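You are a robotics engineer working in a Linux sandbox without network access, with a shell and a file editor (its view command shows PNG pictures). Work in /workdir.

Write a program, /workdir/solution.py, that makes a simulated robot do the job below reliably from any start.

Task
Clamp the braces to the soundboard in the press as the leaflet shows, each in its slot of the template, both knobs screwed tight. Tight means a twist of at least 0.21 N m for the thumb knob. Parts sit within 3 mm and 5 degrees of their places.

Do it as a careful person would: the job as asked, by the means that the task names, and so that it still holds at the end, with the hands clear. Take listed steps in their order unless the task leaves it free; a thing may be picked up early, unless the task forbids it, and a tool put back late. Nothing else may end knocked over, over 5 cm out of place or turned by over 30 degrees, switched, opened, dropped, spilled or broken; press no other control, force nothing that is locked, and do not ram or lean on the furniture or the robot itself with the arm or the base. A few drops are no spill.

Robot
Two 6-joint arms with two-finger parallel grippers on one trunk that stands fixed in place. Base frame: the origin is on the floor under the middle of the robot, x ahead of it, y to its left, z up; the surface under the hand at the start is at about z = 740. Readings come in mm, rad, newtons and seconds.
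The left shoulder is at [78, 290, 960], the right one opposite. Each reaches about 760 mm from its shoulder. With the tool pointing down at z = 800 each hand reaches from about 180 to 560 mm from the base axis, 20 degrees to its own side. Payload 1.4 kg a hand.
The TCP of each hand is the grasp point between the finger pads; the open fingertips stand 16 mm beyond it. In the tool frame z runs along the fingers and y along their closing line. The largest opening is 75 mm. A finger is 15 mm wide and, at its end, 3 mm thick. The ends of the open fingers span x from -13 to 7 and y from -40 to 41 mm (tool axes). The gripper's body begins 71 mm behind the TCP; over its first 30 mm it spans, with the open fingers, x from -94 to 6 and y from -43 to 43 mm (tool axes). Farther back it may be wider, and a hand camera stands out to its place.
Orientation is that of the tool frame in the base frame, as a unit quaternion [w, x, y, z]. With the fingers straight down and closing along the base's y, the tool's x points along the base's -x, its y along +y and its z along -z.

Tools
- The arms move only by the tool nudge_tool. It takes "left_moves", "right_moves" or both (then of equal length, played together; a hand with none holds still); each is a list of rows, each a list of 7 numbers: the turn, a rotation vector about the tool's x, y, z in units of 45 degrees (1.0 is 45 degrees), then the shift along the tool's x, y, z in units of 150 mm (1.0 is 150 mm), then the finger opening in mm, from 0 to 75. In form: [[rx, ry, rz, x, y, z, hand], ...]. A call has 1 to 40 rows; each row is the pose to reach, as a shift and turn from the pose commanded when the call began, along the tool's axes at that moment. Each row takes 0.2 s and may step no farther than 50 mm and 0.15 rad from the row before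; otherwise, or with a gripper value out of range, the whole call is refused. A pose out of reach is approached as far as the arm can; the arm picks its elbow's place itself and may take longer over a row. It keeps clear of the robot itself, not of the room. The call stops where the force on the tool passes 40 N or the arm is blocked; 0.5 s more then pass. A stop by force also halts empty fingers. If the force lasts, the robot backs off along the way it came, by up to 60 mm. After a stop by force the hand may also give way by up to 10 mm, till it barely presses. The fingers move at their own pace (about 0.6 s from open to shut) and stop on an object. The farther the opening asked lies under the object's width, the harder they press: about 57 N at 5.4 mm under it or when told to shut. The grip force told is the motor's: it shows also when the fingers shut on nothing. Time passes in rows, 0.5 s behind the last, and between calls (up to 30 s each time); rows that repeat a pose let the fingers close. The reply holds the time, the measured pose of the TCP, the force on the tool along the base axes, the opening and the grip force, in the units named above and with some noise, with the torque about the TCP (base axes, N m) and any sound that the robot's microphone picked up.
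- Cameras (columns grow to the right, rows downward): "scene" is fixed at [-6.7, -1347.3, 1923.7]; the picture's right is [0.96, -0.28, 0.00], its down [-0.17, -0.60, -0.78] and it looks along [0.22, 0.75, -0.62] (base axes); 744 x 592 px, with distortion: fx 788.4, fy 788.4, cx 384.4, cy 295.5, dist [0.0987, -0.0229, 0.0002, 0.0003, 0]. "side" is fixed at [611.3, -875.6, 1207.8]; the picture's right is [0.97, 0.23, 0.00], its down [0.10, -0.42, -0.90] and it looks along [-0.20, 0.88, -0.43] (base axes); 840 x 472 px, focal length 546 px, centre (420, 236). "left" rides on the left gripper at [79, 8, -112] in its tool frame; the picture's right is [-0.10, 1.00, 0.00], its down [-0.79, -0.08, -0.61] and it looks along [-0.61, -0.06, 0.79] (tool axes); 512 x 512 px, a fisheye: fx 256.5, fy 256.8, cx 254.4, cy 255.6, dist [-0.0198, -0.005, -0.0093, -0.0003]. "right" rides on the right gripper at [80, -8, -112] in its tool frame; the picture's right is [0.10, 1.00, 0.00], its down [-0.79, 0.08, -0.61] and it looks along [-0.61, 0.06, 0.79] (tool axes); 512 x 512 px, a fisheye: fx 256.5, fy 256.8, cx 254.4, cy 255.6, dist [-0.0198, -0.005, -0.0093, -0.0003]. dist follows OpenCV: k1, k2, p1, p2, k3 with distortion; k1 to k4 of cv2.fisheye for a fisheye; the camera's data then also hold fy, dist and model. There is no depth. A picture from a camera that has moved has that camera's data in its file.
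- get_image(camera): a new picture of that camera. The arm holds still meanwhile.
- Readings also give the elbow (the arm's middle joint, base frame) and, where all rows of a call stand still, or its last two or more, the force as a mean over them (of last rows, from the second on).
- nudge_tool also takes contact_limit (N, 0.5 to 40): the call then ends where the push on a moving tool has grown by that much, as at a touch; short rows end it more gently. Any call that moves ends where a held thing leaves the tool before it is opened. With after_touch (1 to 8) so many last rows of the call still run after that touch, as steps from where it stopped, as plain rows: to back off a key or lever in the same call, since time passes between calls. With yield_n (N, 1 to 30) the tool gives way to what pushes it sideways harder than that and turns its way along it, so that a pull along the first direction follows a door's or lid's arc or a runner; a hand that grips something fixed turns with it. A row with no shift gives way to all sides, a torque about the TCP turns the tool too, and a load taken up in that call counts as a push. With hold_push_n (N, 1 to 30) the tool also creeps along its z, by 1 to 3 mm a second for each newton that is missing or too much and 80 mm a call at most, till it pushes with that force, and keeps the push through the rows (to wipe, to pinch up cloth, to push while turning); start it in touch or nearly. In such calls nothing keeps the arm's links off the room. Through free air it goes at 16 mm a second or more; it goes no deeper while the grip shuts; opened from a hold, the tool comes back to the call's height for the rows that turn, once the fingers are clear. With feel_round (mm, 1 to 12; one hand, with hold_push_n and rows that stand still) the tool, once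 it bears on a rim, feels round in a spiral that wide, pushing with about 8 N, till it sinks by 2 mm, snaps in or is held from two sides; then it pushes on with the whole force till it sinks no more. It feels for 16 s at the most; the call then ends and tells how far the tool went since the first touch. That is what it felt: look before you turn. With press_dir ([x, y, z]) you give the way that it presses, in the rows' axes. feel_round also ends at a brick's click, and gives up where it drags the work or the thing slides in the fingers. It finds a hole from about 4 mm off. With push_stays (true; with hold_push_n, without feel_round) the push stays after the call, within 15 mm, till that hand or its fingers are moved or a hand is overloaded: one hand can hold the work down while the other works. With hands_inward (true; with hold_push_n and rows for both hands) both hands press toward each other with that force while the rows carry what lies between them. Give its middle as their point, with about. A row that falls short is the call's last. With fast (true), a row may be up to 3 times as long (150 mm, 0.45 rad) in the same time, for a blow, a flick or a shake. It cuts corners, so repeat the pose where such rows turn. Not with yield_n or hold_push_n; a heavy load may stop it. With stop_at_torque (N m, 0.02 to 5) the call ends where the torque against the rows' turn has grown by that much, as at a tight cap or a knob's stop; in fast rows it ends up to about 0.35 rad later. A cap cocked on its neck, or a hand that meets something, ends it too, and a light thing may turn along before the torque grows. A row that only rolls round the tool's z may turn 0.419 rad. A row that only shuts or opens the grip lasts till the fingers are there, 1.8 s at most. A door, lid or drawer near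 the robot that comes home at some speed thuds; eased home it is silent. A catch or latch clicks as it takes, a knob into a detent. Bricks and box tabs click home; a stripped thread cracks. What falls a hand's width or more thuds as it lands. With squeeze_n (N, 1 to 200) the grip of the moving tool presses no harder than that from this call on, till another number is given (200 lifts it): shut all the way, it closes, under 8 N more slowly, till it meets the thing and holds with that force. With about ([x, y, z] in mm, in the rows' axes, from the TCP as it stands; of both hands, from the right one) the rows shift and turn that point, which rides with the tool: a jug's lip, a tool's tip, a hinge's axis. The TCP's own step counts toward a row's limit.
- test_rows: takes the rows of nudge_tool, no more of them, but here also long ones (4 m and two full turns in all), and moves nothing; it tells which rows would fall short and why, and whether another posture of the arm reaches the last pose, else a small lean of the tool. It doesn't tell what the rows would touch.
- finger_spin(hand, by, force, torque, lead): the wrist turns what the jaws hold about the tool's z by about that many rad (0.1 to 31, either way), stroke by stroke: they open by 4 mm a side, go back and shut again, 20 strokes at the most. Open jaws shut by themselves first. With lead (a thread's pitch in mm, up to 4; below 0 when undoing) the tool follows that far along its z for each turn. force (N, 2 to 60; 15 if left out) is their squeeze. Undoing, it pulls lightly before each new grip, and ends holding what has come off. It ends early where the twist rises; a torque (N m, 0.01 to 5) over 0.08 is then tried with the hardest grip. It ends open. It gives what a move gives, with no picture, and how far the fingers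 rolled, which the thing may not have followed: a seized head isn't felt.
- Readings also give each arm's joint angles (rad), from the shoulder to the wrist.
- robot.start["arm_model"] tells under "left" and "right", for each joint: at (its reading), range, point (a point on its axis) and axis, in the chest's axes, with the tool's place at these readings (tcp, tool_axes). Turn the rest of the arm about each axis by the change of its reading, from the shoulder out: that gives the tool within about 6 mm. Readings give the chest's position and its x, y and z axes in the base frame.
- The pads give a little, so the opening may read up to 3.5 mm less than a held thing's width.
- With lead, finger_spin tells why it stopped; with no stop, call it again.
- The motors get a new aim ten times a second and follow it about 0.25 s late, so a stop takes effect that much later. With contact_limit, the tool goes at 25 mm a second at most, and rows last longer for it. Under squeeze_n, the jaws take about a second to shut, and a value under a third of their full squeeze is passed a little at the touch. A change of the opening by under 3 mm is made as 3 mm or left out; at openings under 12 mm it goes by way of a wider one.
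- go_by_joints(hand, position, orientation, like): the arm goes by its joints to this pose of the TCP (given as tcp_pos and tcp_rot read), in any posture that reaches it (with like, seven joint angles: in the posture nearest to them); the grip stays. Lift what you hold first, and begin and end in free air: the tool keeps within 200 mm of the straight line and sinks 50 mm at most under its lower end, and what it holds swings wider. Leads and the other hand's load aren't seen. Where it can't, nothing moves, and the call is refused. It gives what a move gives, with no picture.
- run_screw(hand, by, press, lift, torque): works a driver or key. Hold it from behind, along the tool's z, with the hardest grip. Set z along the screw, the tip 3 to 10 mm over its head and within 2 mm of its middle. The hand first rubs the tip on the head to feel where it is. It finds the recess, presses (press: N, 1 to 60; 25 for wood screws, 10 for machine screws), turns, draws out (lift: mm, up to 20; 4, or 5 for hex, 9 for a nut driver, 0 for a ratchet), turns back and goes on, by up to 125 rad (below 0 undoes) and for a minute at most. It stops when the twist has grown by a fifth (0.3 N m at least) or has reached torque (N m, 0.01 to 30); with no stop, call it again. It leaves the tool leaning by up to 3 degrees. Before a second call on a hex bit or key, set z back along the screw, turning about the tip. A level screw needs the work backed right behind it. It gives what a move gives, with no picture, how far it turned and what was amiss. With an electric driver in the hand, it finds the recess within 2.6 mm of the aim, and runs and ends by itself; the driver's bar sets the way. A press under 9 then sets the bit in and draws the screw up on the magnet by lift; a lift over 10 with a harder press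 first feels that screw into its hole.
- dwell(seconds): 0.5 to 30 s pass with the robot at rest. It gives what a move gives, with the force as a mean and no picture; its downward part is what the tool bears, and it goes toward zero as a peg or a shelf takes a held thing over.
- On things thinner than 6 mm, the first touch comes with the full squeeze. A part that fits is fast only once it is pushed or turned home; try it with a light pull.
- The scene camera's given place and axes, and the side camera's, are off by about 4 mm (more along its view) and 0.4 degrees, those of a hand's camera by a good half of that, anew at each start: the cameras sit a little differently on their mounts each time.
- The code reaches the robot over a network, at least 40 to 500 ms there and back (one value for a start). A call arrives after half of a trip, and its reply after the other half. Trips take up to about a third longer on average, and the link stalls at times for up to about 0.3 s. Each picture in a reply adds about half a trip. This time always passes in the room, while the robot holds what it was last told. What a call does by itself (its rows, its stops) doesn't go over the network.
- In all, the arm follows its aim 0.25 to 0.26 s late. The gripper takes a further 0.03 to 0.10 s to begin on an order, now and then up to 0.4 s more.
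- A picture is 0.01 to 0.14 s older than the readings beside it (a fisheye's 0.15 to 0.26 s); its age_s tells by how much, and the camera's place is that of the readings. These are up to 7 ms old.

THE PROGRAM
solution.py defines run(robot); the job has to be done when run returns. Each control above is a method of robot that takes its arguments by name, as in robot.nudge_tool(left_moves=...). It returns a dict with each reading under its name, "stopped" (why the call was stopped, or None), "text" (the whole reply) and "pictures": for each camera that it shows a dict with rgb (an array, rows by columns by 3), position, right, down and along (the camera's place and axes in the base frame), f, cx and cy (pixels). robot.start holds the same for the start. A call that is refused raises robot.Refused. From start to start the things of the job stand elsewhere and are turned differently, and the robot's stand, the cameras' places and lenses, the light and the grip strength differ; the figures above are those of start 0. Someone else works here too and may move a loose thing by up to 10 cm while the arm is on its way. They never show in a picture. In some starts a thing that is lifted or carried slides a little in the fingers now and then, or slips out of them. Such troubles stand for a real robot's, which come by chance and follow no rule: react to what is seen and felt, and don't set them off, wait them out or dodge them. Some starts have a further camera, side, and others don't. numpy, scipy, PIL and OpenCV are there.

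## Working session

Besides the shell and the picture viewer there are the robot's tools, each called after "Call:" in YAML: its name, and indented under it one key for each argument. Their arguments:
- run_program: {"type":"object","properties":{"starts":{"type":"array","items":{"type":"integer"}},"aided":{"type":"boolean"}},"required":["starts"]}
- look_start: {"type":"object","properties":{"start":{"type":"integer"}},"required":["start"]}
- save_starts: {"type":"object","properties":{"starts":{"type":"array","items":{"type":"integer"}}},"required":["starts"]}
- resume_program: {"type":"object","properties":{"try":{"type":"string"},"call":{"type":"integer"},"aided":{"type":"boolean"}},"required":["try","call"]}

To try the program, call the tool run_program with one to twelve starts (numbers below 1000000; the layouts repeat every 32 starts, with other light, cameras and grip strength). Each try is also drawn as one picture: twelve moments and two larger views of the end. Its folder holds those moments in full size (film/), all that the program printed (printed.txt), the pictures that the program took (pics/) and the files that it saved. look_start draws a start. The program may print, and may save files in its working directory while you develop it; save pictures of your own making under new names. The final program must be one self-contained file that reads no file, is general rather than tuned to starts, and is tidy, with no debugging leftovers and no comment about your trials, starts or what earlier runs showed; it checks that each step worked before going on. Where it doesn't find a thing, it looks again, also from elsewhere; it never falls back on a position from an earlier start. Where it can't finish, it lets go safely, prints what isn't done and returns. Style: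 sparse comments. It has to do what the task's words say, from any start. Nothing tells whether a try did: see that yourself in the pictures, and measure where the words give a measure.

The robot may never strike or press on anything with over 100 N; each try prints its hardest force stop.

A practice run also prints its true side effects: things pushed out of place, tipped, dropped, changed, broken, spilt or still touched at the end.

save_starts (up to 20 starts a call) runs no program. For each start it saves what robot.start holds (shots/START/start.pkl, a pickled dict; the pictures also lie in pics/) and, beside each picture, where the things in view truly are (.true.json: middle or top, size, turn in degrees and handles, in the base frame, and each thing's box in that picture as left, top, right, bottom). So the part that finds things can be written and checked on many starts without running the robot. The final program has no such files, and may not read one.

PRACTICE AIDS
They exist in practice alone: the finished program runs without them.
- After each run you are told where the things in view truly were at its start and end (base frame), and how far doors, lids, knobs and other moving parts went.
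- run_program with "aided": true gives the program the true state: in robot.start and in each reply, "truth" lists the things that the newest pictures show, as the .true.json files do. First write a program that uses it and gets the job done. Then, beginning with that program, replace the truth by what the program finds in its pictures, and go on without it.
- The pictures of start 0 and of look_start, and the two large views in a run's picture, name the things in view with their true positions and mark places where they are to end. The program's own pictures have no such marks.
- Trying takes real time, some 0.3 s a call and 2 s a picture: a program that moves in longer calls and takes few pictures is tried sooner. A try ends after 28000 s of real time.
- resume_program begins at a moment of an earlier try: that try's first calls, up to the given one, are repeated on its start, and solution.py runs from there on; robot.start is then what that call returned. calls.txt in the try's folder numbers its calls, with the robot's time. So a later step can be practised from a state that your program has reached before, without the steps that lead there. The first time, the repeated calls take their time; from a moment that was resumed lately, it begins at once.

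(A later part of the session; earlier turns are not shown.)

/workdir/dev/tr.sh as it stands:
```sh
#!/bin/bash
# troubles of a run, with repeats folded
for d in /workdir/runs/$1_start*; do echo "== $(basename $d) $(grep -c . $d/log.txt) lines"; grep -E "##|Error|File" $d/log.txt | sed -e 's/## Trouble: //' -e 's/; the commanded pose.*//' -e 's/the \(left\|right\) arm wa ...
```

Call:
run_program:
  starts: [193,196,197,200,203,205,209,210,212,216,217,192]

```text
start 193: the program ran to its end; ended at 1881 s after 992 calls; force stops 0; side effects: none; picture: runs/048_start193/film.png
truly, at the start (base frame, mm): spruce soundboard middle [483.0, 267.0, 765.0], turned -180.0 degrees; orange template middle [511.0, -256.0, 767.0], turned 179.0 degrees; cross brace middle [693.0, -232.0, 748.0], turned 14.0 degrees; cross brace middle [666.0, -322.0, 748.0], turned 162.0 degrees; tail block middle [331.0, -348.0, 748.0], turned -105.0 degrees; fan brace middle [365.0, -494.0, 748.0], turned 140.0 degrees; fan brace middle [742.0, -472.0, 748.0], turned -179.0 degrees; fan brace middle [462.0, -472.0, 748.0], turned -175.0 degrees; clear caul middle [383.0, 2.0, 757.0], turned -92.0 degrees; thumb knob middle [559.0, 395.0, 748.0], turned -44.0 degrees; thumb knob middle [382.0, 440.0, 748.0], turned -111.0 degrees; soundboard rest middle [468.0, 267.0, 752.0], turned -90.0 degrees; press base middle [585.0, -10.0, 774.0], turned -90.0 degrees; brace holder middle [504.0, -402.0, 743.0], turned -90.0 degrees; template rest middle [496.0, -255.0, 752.0], turned -91.0 degrees
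truly, at the end (base frame, mm): spruce soundboard middle [565.0, -16.0, 765.0], turned -98.0 degrees; orange template middle [565.0, -16.0, 770.0], turned -98.0 degrees; cross brace middle [566.0, -5.0, 774.0], turned -8.0 degrees; cross brace middle [577.0, 71.0, 774.0], turned 172.0 degrees; tail block middle [552.0, -114.0, 774.0], turned 172.0 degrees; fan brace middle [559.0, -60.0, 774.0], turned 82.0 degrees; fan brace middle [525.0, -56.0, 774.0], turned 75.0 degrees; fan brace middle [592.0, -64.0, 774.0], turned -91.0 degrees; clear caul middle [565.0, -16.0, 799.0], turned -98.0 degrees; thumb knob middle [547.0, -146.0, 801.0], turned -111.0 degrees; thumb knob middle [583.0, 114.0, 801.0], turned 177.0 degrees; brace holder middle [504.0, -402.0, 743.0], turned -90.0 degrees; soundboard rest middle [468.0, 267.0, 752.0], turned -90.0 degrees; template rest middle [496.0, -255.0, 752.0], turned -91.0 degrees
left: [] real 1622

start 196: the program ran to its end; ended at 1429 s after 802 calls; force stops 0; side effects: none; picture: runs/048_start196/film.png
truly, at the start (base frame, mm): spruce soundboard middle [567.0, 320.0, 765.0], turned -176.0 degrees; orange template middle [510.0, -219.0, 767.0], turned 180.0 degrees; cross brace middle [472.0, -457.0, 748.0], turned -96.0 degrees; cross brace middle [398.0, -472.0, 748.0], turned 100.0 degrees; tail block middle [751.0, -240.0, 748.0], turned 97.0 degrees; fan brace middle [544.0, -301.0, 748.0], turned -5.0 degrees; fan brace middle [550.0, -456.0, 748.0], turned -107.0 degrees; fan brace middle [683.0, -476.0, 748.0], turned 21.0 degrees; clear caul middle [390.0, 33.0, 757.0], turned -86.0 degrees; thumb knob middle [402.0, 511.0, 748.0], turned 130.0 degrees; thumb knob middle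 [529.0, 460.0, 748.0], turned -121.0 degrees; brace holder middle [504.0, -352.0, 743.0], turned -90.0 degrees; press base middle [585.0, 40.0, 774.0], turned -90.0 degrees; soundboard rest middle [552.0, 319.0, 752.0], turned -86.0 degrees; template rest middle [495.0, -218.0, 752.0], turned -90.0 degrees
truly, at the end (base frame, mm): spruce soundboard middle [585.0, 40.0, 765.0], turned -90.0 degrees; orange template middle [585.0, 40.0, 770.0], turned -90.0 degrees; cross brace middle [585.0, 50.0, 774.0], turned 0.0 degrees; cross brace middle [585.0, 128.0, 774.0], turned 180.0 degrees; tail block middle [786.0, -254.0, 748.0], turned 127.0 degrees; fan brace middle [585.0, -6.0, 774.0], turned -90.0 degrees; fan brace middle [619.0, -5.0, 774.0], turned -83.0 degrees; fan brace middle [551.0, -5.0, 774.0], turned 82.0 degrees; clear caul middle [390.0, 33.0, 757.0], turned -86.0 degrees; thumb knob middle [402.0, 511.0, 748.0], turned 130.0 degrees; thumb knob middle [529.0, 460.0, 748.0], turned -121.0 degrees; brace holder middle [504.0, -352.0, 743.0], turned -90.0 degrees; soundboard rest middle [552.0, 319.0, 752.0], turned -86.0 degrees; template rest middle [495.0, -218.0, 752.0], turned -90.0 degrees
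left: ['tail block 1'] real 1044

start 197: the program ran to its end; ended at 1577 s after 840 calls; force stops 0; side effects: none; picture: runs/048_start197/film.png
truly, at the start (base frame, mm): spruce soundboard middle [540.0, 373.0, 765.0], turned 179.0 degrees; orange template middle [464.0, -202.0, 767.0], turned -180.0 degrees; cross brace middle [420.0, -296.0, 748.0], turned 6.0 degrees; cross brace middle [557.0, -489.0, 748.0], turned -129.0 degrees; tail block middle [712.0, -337.0, 748.0], turned 11.0 degrees; fan brace middle [650.0, -159.0, 748.0], turned -88.0 degrees; fan brace middle [549.0, -413.0, 743.0], turned 14.0 degrees; fan brace middle [392.0, -448.0, 748.0], turned 170.0 degrees; clear caul middle [358.0, 38.0, 757.0], turned -94.0 degrees; thumb knob middle [317.0, 381.0, 748.0], turned -120.0 degrees; thumb knob middle [345.0, 264.0, 748.0], turned 141.0 degrees; brace holder middle [454.0, -352.0, 743.0], turned -90.0 degrees; press base middle [535.0, 40.0, 774.0], turned -90.0 degrees; template rest middle [449.0, -201.0, 752.0], turned -90.0 degrees
truly, at the end (base frame, mm): spruce soundboard middle [534.0, 39.0, 765.0], turned -90.0 degrees; orange template middle [534.0, 40.0, 770.0], turned -90.0 degrees; cross brace middle [534.0, 127.0, 774.0], turned 180.0 degrees; cross brace middle [534.0, 50.0, 774.0], turned 180.0 degrees; tail block middle [534.0, -60.0, 774.0], turned -1.0 degrees; fan brace middle [534.0, -5.0, 774.0], turned -91.0 degrees; fan brace middle [500.0, -5.0, 774.0], turned 83.0 degrees; fan brace middle [568.0, -5.0, 774.0], turned -83.0 degrees; clear caul middle [534.0, 40.0, 799.0], turned -90.0 degrees; thumb knob middle [535.0, 171.0, 801.0], turned 165.0 degrees; thumb knob middle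 [534.0, -91.0, 801.0], turned 84.0 degrees; brace holder middle [454.0, -352.0, 743.0], turned -90.0 degrees; soundboard rest middle [525.0, 373.0, 752.0], turned -91.0 degrees; template rest middle [449.0, -201.0, 752.0], turned -89.0 degrees
left: [] real 1300

start 200: the program ran to its end; ended at 1899 s after 935 calls; force stops 0; side effects: none; picture: runs/048_start200/film.png
truly, at the start (base frame, mm): spruce soundboard middle [503.0, 285.0, 765.0], turned -179.0 degrees; orange template middle [503.0, -283.0, 767.0], turned 179.0 degrees; cross brace middle [335.0, -238.0, 748.0], turned 92.0 degrees; cross brace middle [438.0, -491.0, 748.0], turned -173.0 degrees; tail block middle [654.0, -333.0, 748.0], turned 14.0 degrees; fan brace middle [719.0, -224.0, 748.0], turned -127.0 degrees; fan brace middle [387.0, -458.0, 748.0], turned -177.0 degrees; fan brace middle [738.0, -417.0, 748.0], turned -175.0 degrees; clear caul middle [387.0, -3.0, 757.0], turned -91.0 degrees; thumb knob middle [725.0, 181.0, 748.0], turned -42.0 degrees; thumb knob middle [420.0, 440.0, 748.0], turned 54.0 degrees; soundboard rest middle [488.0, 285.0, 752.0], turned -89.0 degrees; brace holder middle [504.0, -402.0, 743.0], turned -90.0 degrees; template rest middle [488.0, -282.0, 752.0], turned -91.0 degrees
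truly, at the end (base frame, mm): spruce soundboard middle [584.0, -9.0, 765.0], turned -90.0 degrees; orange template middle [584.0, -10.0, 770.0], turned -90.0 degrees; cross brace middle [584.0, 78.0, 774.0], turned 180.0 degrees; cross brace middle [584.0, 0.0, 774.0], turned 180.0 degrees; tail block middle [583.0, -109.0, 774.0], turned -1.0 degrees; fan brace middle [549.0, -54.0, 774.0], turned -97.0 degrees; fan brace middle [618.0, -54.0, 774.0], turned -83.0 degrees; fan brace middle [584.0, -54.0, 774.0], turned -90.0 degrees; clear caul middle [584.0, -10.0, 799.0], turned -90.0 degrees; thumb knob middle [584.0, -141.0, 801.0], turned -109.0 degrees; thumb knob middle [584.0, 121.0, 801.0], turned -14.0 degrees; brace holder middle [504.0, -402.0, 743.0], turned -90.0 degrees; soundboard rest middle [488.0, 285.0, 752.0], turned -89.0 degrees; template rest middle [488.0, -282.0, 752.0], turned -91.0 degrees
left: [] real 1538

start 203: the program ran to its end; ended at 2109 s after 973 calls; force stops 0; side effects: none; picture: runs/048_start203/film.png
truly, at the start (base frame, mm): spruce soundboard middle [581.0, 317.0, 765.0], turned 179.0 degrees; orange template middle [558.0, -205.0, 767.0], turned 178.0 degrees; cross brace middle [402.0, -205.0, 748.0], turned -82.0 degrees; cross brace middle [574.0, -437.0, 748.0], turned 99.0 degrees; tail block middle [533.0, -274.0, 748.0], turned -18.0 degrees; fan brace middle [758.0, -458.0, 748.0], turned 149.0 degrees; fan brace middle [438.0, -439.0, 748.0], turned 13.0 degrees; fan brace middle [753.0, -274.0, 748.0], turned -50.0 degrees; clear caul middle [443.0, 46.0, 757.0], turned -92.0 degrees; thumb knob middle [389.0, 315.0, 748.0], turned -47.0 degrees; thumb knob middle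 [416.0, 467.0, 748.0], turned -170.0 degrees; soundboard rest middle [566.0, 318.0, 752.0], turned -91.0 degrees; brace holder middle [563.0, -350.0, 743.0], turned -89.0 degrees; press base middle [635.0, 40.0, 774.0], turned -90.0 degrees; template rest middle [543.0, -204.0, 752.0], turned -92.0 degrees
truly, at the end (base frame, mm): spruce soundboard middle [600.0, 45.0, 765.0], turned -80.0 degrees; orange template middle [600.0, 45.0, 770.0], turned -80.0 degrees; cross brace middle [584.0, 131.0, 774.0], turned 10.0 degrees; cross brace middle [597.0, 54.0, 774.0], turned -170.0 degrees; tail block middle [617.0, -54.0, 774.0], turned 10.0 degrees; fan brace middle [573.0, -6.0, 774.0], turned -87.0 degrees; fan brace middle [640.0, 6.0, 774.0], turned 107.0 degrees; fan brace middle [607.0, 1.0, 774.0], turned -80.0 degrees; clear caul middle [599.0, 45.0, 799.0], turned -80.0 degrees; thumb knob middle [578.0, 173.0, 801.0], turned -109.0 degrees; thumb knob middle [622.0, -85.0, 801.0], turned -65.0 degrees; brace holder middle [563.0, -350.0, 743.0], turned -89.0 degrees; soundboard rest middle [566.0, 318.0, 752.0], turned -91.0 degrees; template rest middle [543.0, -204.0, 752.0], turned -92.0 degrees
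left: [] real 1748

start 205: the program ran to its end; ended at 2216 s after 904 calls; force stops 0; side effects: none; picture: runs/048_start205/film.png
truly, at the start (base frame, mm): spruce soundboard middle [505.0, 266.0, 765.0], turned -178.0 degrees; orange template middle [510.0, -269.0, 767.0], turned 180.0 degrees; cross brace middle [652.0, -300.0, 748.0], turned 81.0 degrees; cross brace middle [481.0, -533.0, 748.0], turned -37.0 degrees; tail block middle [355.0, -488.0, 748.0], turned -89.0 degrees; fan brace middle [715.0, -429.0, 748.0], turned -100.0 degrees; fan brace middle [517.0, -423.0, 752.0], turned 0.0 degrees; fan brace middle [712.0, -261.0, 748.0], turned -42.0 degrees; clear caul middle [389.0, -31.0, 757.0], turned -90.0 degrees; thumb knob middle [651.0, 396.0, 748.0], turned 118.0 degrees; thumb knob middle [534.0, 376.0, 748.0], turned 45.0 degrees; template rest middle [495.0, -268.0, 752.0], turned -90.0 degrees; brace holder middle [504.0, -402.0, 743.0], turned -90.0 degrees; soundboard rest middle [490.0, 265.0, 752.0], turned -88.0 degrees; press base middle [585.0, -10.0, 774.0], turned -90.0 degrees
truly, at the end (base frame, mm): spruce soundboard middle [573.0, -13.0, 765.0], turned -94.0 degrees; orange template middle [573.0, -12.0, 770.0], turned -94.0 degrees; cross brace middle [573.0, -3.0, 774.0], turned 176.0 degrees; cross brace middle [579.0, 75.0, 774.0], turned -4.0 degrees; tail block middle [565.0, -112.0, 774.0], turned -4.0 degrees; fan brace middle [569.0, -57.0, 774.0], turned -94.0 degrees; fan brace middle [603.0, -60.0, 774.0], turned 92.0 degrees; fan brace middle [535.0, -54.0, 774.0], turned 79.0 degrees; clear caul middle [572.0, -13.0, 799.0], turned -94.0 degrees; thumb knob middle [563.0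, -143.0, 801.0], turned -72.0 degrees; thumb knob middle [582.0, 118.0, 801.0], turned -17.0 degrees; brace holder middle [504.0, -402.0, 743.0], turned -90.0 degrees; template rest middle [495.0, -268.0, 752.0], turned -90.0 degrees; soundboard rest middle [490.0, 265.0, 752.0], turned -88.0 degrees
left: [] real 1767

start 209: the program ran to its end; ended at 1895 s after 885 calls; force stops 0; side effects: none; picture: runs/048_start209/film.png
truly, at the start (base frame, mm): spruce soundboard middle [485.0, 300.0, 765.0], turned 173.0 degrees; orange template middle [517.0, -271.0, 767.0], turned 176.0 degrees; cross brace middle [410.0, -379.0, 752.0], turned -3.0 degrees; cross brace middle [533.0, -202.0, 748.0], turned -10.0 degrees; tail block middle [342.0, -301.0, 748.0], turned -84.0 degrees; fan brace middle [734.0, -400.0, 748.0], turned 70.0 degrees; fan brace middle [653.0, -524.0, 748.0], turned 11.0 degrees; fan brace middle [426.0, -538.0, 748.0], turned -53.0 degrees; clear caul middle [401.0, -16.0, 757.0], turned -93.0 degrees; thumb knob middle [676.0, 473.0, 748.0], turned -9.0 degrees; thumb knob middle [513.0, 489.0, 748.0], turned 3.0 degrees; soundboard rest middle [470.0, 302.0, 752.0], turned -97.0 degrees; press base middle [585.0, -10.0, 774.0], turned -90.0 degrees; brace holder middle [502.0, -405.0, 743.0], turned -93.0 degrees; template rest middle [502.0, -270.0, 752.0], turned -94.0 degrees
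truly, at the end (base frame, mm): spruce soundboard middle [577.0, -12.0, 765.0], turned -93.0 degrees; orange template middle [577.0, -12.0, 770.0], turned -93.0 degrees; cross brace middle [581.0, 76.0, 774.0], turned -3.0 degrees; cross brace middle [577.0, -2.0, 774.0], turned -3.0 degrees; tail block middle [573.0, -111.0, 774.0], turned 177.0 degrees; fan brace middle [574.0, -56.0, 774.0], turned 87.0 degrees; fan brace middle [540.0, -56.0, 774.0], turned 80.0 degrees; fan brace middle [608.0, -59.0, 774.0], turned -86.0 degrees; clear caul middle [577.0, -12.0, 799.0], turned -93.0 degrees; thumb knob middle [570.0, -143.0, 801.0], turned 146.0 degrees; thumb knob middle [583.0, 118.0, 801.0], turned -55.0 degrees; brace holder middle [502.0, -405.0, 743.0], turned -93.0 degrees; soundboard rest middle [471.0, 302.0, 752.0], turned -97.0 degrees; template rest middle [502.0, -270.0, 752.0], turned -94.0 degrees
left: [] real 1524

start 210: the program ran to its end; ended at 2075 s after 911 calls; force stops 0; side effects: none; picture: runs/048_start210/film.png
truly, at the start (base frame, mm): spruce soundboard middle [611.0, 343.0, 765.0], turned 177.0 degrees; orange template middle [542.0, -211.0, 767.0], turned 178.0 degrees; cross brace middle [557.0, -440.0, 748.0], turned 28.0 degrees; cross brace middle [401.0, -431.0, 748.0], turned 0.0 degrees; tail block middle [614.0, -293.0, 748.0], turned -8.0 degrees; fan brace middle [498.0, -279.0, 748.0], turned -13.0 degrees; fan brace middle [517.0, -373.0, 752.0], turned 0.0 degrees; fan brace middle [361.0, -234.0, 748.0], turned 97.0 degrees; clear caul middle [402.0, 48.0, 757.0], turned -82.0 degrees; thumb knob middle [503.0, 510.0, 748.0], turned -157.0 degrees; thumb knob middle [379.0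, 432.0, 748.0], turned -65.0 degrees; brace holder middle [504.0, -352.0, 743.0], turned -90.0 degrees; soundboard rest middle [596.0, 343.0, 752.0], turned -93.0 degrees; template rest middle [527.0, -210.0, 752.0], turned -92.0 degrees
truly, at the end (base frame, mm): spruce soundboard middle [568.0, 45.0, 765.0], turned -83.0 degrees; orange template middle [568.0, 46.0, 770.0], turned -83.0 degrees; cross brace middle [566.0, 55.0, 774.0], turned -173.0 degrees; cross brace middle [557.0, 133.0, 774.0], turned -173.0 degrees; tail block middle [580.0, -53.0, 774.0], turned 6.0 degrees; fan brace middle [606.0, 5.0, 774.0], turned -77.0 degrees; fan brace middle [539.0, -3.0, 774.0], turned 89.0 degrees; fan brace middle [573.0, 1.0, 774.0], turned 97.0 degrees; clear caul middle [568.0, 44.0, 799.0], turned -83.0 degrees; thumb knob middle [583.0, -85.0, 801.0], turned 111.0 degrees; thumb knob middle [552.0, 175.0, 801.0], turned -119.0 degrees; brace holder middle [504.0, -352.0, 743.0], turned -90.0 degrees; soundboard rest middle [596.0, 343.0, 752.0], turned -93.0 degrees; template rest middle [527.0, -210.0, 752.0], turned -92.0 degrees
left: [] real 1660

start 212: the program ran to its end; ended at 1656 s after 839 calls; force stops 0; side effects: none; picture: runs/048_start212/film.png
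truly, at the start (base frame, mm): spruce soundboard middle [435.0, 298.0, 765.0], turned -169.0 degrees; orange template middle [514.0, -258.0, 767.0], turned 180.0 degrees; cross brace middle [286.0, -502.0, 748.0], turned -54.0 degrees; cross brace middle [282.0, -259.0, 748.0], turned 150.0 degrees; tail block middle [591.0, -454.0, 748.0], turned -71.0 degrees; fan brace middle [479.0, -555.0, 748.0], turned -165.0 degrees; fan brace middle [500.0, -462.0, 743.0], turned -14.0 degrees; fan brace middle [663.0, -307.0, 748.0], turned 32.0 degrees; clear caul middle [292.0, -16.0, 757.0], turned 79.0 degrees; thumb knob middle [576.0, 228.0, 748.0], turned 136.0 degrees; thumb knob middle [273.0, 298.0, 748.0], turned -49.0 degrees; brace holder middle [404.0, -402.0, 743.0], turned -90.0 degrees; template rest middle [499.0, -257.0, 752.0], turned -90.0 degrees; press base middle [485.0, -10.0, 774.0], turned -90.0 degrees; soundboard rest middle [420.0, 295.0, 752.0], turned -79.0 degrees
truly, at the end (base frame, mm): spruce soundboard middle [484.0, -11.0, 765.0], turned -90.0 degrees; orange template middle [485.0, -11.0, 770.0], turned -90.0 degrees; cross brace middle [484.0, 77.0, 774.0], turned 180.0 degrees; cross brace middle [485.0, -1.0, 774.0], turned 180.0 degrees; tail block middle [484.0, -111.0, 774.0], turned 0.0 degrees; fan brace middle [518.0, -55.0, 774.0], turned -83.0 degrees; fan brace middle [451.0, -55.0, 774.0], turned 83.0 degrees; fan brace middle [485.0, -56.0, 774.0], turned 90.0 degrees; clear caul middle [484.0, -11.0, 799.0], turned 90.0 degrees; thumb knob middle [484.0, -141.0, 801.0], turned 78.0 degrees; thumb knob middle [485.0, 121.0, 801.0], turned -147.0 degrees; brace holder middle [404.0, -402.0, 743.0], turned -90.0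 degrees; soundboard rest middle [420.0, 295.0, 752.0], turned -79.0 degrees; template rest middle [499.0, -257.0, 752.0], turned -90.0 degrees
left: [] real 1315

start 216: the program ran to its end; ended at 2667 s after 1569 calls; force stops 0; side effects: none; picture: runs/048_start216/film.png
truly, at the start (base frame, mm): spruce soundboard middle [462.0, 227.0, 765.0], turned 173.0 degrees; orange template middle [450.0, -332.0, 767.0], turned -172.0 degrees; cross brace middle [391.0, -580.0, 748.0], turned -98.0 degrees; cross brace middle [323.0, -564.0, 748.0], turned -77.0 degrees; tail block middle [527.0, -567.0, 748.0], turned 69.0 degrees; fan brace middle [532.0, -254.0, 748.0], turned 4.0 degrees; fan brace middle [425.0, -506.0, 748.0], turned -13.0 degrees; fan brace middle [602.0, -517.0, 743.0], turned 160.0 degrees; clear caul middle [363.0, -71.0, 757.0], turned -93.0 degrees; thumb knob middle [353.0, 389.0, 748.0], turned 43.0 degrees; thumb knob middle [605.0, 424.0, 748.0], turned 150.0 degrees; soundboard rest middle [447.0, 229.0, 752.0], turned -97.0 degrees; brace holder middle [454.0, -452.0, 743.0], turned -90.0 degrees; template rest middle [435.0, -334.0, 752.0], turned -82.0 degrees
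truly, at the end (base frame, mm): spruce soundboard middle [505.0, -91.0, 765.0], turned -101.0 degrees; orange template middle [505.0, -90.0, 770.0], turned -101.0 degrees; cross brace middle [507.0, -80.0, 774.0], turned -11.0 degrees; cross brace middle [521.0, -4.0, 774.0], turned -11.0 degrees; tail block middle [484.0, -188.0, 774.0], turned 169.0 degrees; fan brace middle [495.0, -134.0, 774.0], turned 79.0 degrees; fan brace middle [529.0, -141.0, 774.0], turned 86.0 degrees; fan brace middle [462.0, -127.0, 774.0], turned -108.0 degrees; clear caul middle [504.0, -91.0, 799.0], turned -101.0 degrees; thumb knob middle [530.0, 38.0, 808.0], turned -17.0 degrees; thumb knob middle [479.0, -219.0, 808.0], turned -64.0 degrees; brace holder middle [454.0, -452.0, 743.0], turned -90.0 degrees; template rest middle [435.0, -334.0, 752.0], turned -82.0 degrees; soundboard rest middle [447.0, 229.0, 752.0], turned -97.0 degrees
left: ['putting on the right knob'] real 1987

start 217: the program ran to its end; ended at 1030 s after 569 calls; force stops 0; side effects: none; picture: runs/048_start217/film.png
truly, at the start (base frame, mm): spruce soundboard middle [401.0, 191.0, 765.0], turned 170.0 degrees; orange template middle [460.0, -369.0, 767.0], turned 180.0 degrees; cross brace middle [307.0, -328.0, 748.0], turned 149.0 degrees; cross brace middle [668.0, -577.0, 748.0], turned 80.0 degrees; tail block middle [474.0, -575.0, 748.0], turned 136.0 degrees; fan brace middle [425.0, -644.0, 748.0], turned 49.0 degrees; fan brace middle [637.0, -337.0, 748.0], turned 77.0 degrees; fan brace middle [388.0, -450.0, 748.0], turned 11.0 degrees; clear caul middle [374.0, -119.0, 757.0], turned -91.0 degrees; thumb knob middle [284.0, -118.0, 748.0], turned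 97.0 degrees; thumb knob middle [574.0, 346.0, 748.0], turned -125.0 degrees; soundboard rest middle [386.0, 193.0, 752.0], turned -100.0 degrees; brace holder middle [454.0, -502.0, 743.0], turned -90.0 degrees; template rest middle [445.0, -368.0, 752.0], turned -90.0 degrees; press base middle [535.0, -110.0, 774.0], turned -90.0 degrees
truly, at the end (base frame, mm): spruce soundboard middle [535.0, -110.0, 765.0], turned -90.0 degrees; orange template middle [535.0, -110.0, 770.0], turned -90.0 degrees; cross brace middle [534.0, -21.0, 774.0], turned 180.0 degrees; cross brace middle [667.0, -660.0, 748.0], turned 80.0 degrees; tail block middle [474.0, -575.0, 748.0], turned 136.0 degrees; fan brace middle [425.0, -644.0, 748.0], turned 49.0 degrees; fan brace middle [637.0, -337.0, 748.0], turned 77.0 degrees; fan brace middle [388.0, -450.0, 748.0], turned 11.0 degrees; clear caul middle [374.0, -119.0, 757.0], turned -91.0 degrees; thumb knob middle [284.0, -118.0, 748.0], turned 97.0 degrees; thumb knob middle [574.0, 346.0, 748.0], turned -125.0 degrees; brace holder middle [454.0, -502.0, 743.0], turned -90.0 degrees; template rest middle [445.0, -368.0, 752.0], turned -90.0 degrees; soundboard rest middle [382.0, 194.0, 752.0], turned -99.0 degrees
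left: ['cross brace 2'] real 683

start 192: the program ran to its end; ended at 1618 s after 942 calls; force stops 0; side effects: none; picture: runs/048_start192/film.png
truly, at the start (base frame, mm): spruce soundboard middle [378.0, 399.0, 765.0], turned 180.0 degrees; orange template middle [404.0, -168.0, 767.0], turned 180.0 degrees; cross brace middle [244.0, -252.0, 748.0], turned 46.0 degrees; cross brace middle [316.0, -332.0, 752.0], turned 1.0 degrees; tail block middle [695.0, -230.0, 748.0], turned -65.0 degrees; fan brace middle [593.0, -402.0, 748.0], turned -176.0 degrees; fan brace middle [487.0, -389.0, 748.0], turned -176.0 degrees; fan brace middle [611.0, -182.0, 748.0], turned 98.0 degrees; clear caul middle [306.0, 104.0, 757.0], turned -91.0 degrees; thumb knob middle [599.0, 425.0, 748.0], turned -78.0 degrees; thumb knob middle [520.0, 572.0, 748.0], turned 87.0 degrees; brace holder middle [409.0, -309.0, 743.0], turned -89.0 degrees; press base middle [485.0, 90.0, 774.0], turned -90.0 degrees; template rest middle [389.0, -168.0, 752.0], turned -90.0 degrees; soundboard rest middle [363.0, 399.0, 752.0], turned -90.0 degrees
truly, at the end (base frame, mm): spruce soundboard middle [485.0, 90.0, 765.0], turned -90.0 degrees; orange template middle [485.0, 89.0, 770.0], turned -90.0 degrees; cross brace middle [244.0, -252.0, 748.0], turned 46.0 degrees; cross brace middle [485.0, 177.0, 774.0], turned 180.0 degrees; tail block middle [695.0, -230.0, 748.0], turned -65.0 degrees; fan brace middle [593.0, -402.0, 748.0], turned -176.0 degrees; fan brace middle [487.0, -389.0, 748.0], turned -176.0 degrees; fan brace middle [611.0, -182.0, 748.0], turned 98.0 degrees; clear caul middle [306.0, 104.0, 757.0], turned -91.0 degrees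; thumb knob middle [599.0, 425.0, 748.0], turned -78.0 degrees; thumb knob middle [520.0, 572.0, 748.0], turned 87.0 degrees; soundboard rest middle [363.0, 399.0, 752.0], turned -90.0 degrees; brace holder middle [409.0, -309.0, 743.0], turned -89.0 degrees; template rest middle [389.0, -168.0, 752.0], turned -90.0 degrees
left: ['cross brace 2'] real 1062
```

```bash
cd /workdir; dev/tr.sh 048
```

```text
== 048_start192 344 lines
  [335s c181 p59] the cross brace is not where it was (+9)
  [1618s c942 p406] ## left: ['cross brace 2'] real 1062
== 048_start193 244 lines
  [394s c224 p63] the fingers missed the cross brace
  [1881s c992 p182] ## left: [] real 1622
== 048_start196 307 lines
  [830s c449 p117] the fingers missed the tail block
  [844s c458 p120] the tail block cannot be reached
  [942s c511 p139] the fingers missed the tail block
  [1009s c552 p157] the tail block cannot be reached (+6)
  [1429s c802 p265] ## left: ['tail block 1'] real 1044
== 048_start197 195 lines
  [1577s c840 p153] ## left: [] real 1300
== 048_start200 227 lines
  [1899s c935 p167] ## left: [] real 1538
== 048_start203 218 lines
  [219s c110 p27] the fingers missed the template
  [1208s c570 p141] the knob is not where it was
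  [2109s c973 p160] ## left: [] real 1748
== 048_start205 207 lines
  [2216s c904 p158] ## left: [] real 1767
== 048_start209 207 lines
  [705s c359 p101] the tail block is not where it was
  [1895s c885 p153] ## left: [] real 1524
== 048_start210 222 lines
  [2075s c911 p164] ## left: [] real 1660
== 048_start212 194 lines
  [1656s c839 p156] ## left: [] real 1315
== 048_start216 587 lines
  [1340s c730 p176] the knob does not go in
  [1347s c733 p176] stopped in row 8 (right hand): the held thing left the tool
  [1513s c838 p224] no knob is to be seen (+7)
  [2667s c1569 p560] ## left: ['putting on the right knob'] real 1987
== 048_start217 161 lines
  [418s c228 p66] the fingers missed the cross brace
  [436s c237 p69] the cross brace cannot be reached (+8)
  [1030s c569 p213] ## left: ['cross brace 2'] real 683
```

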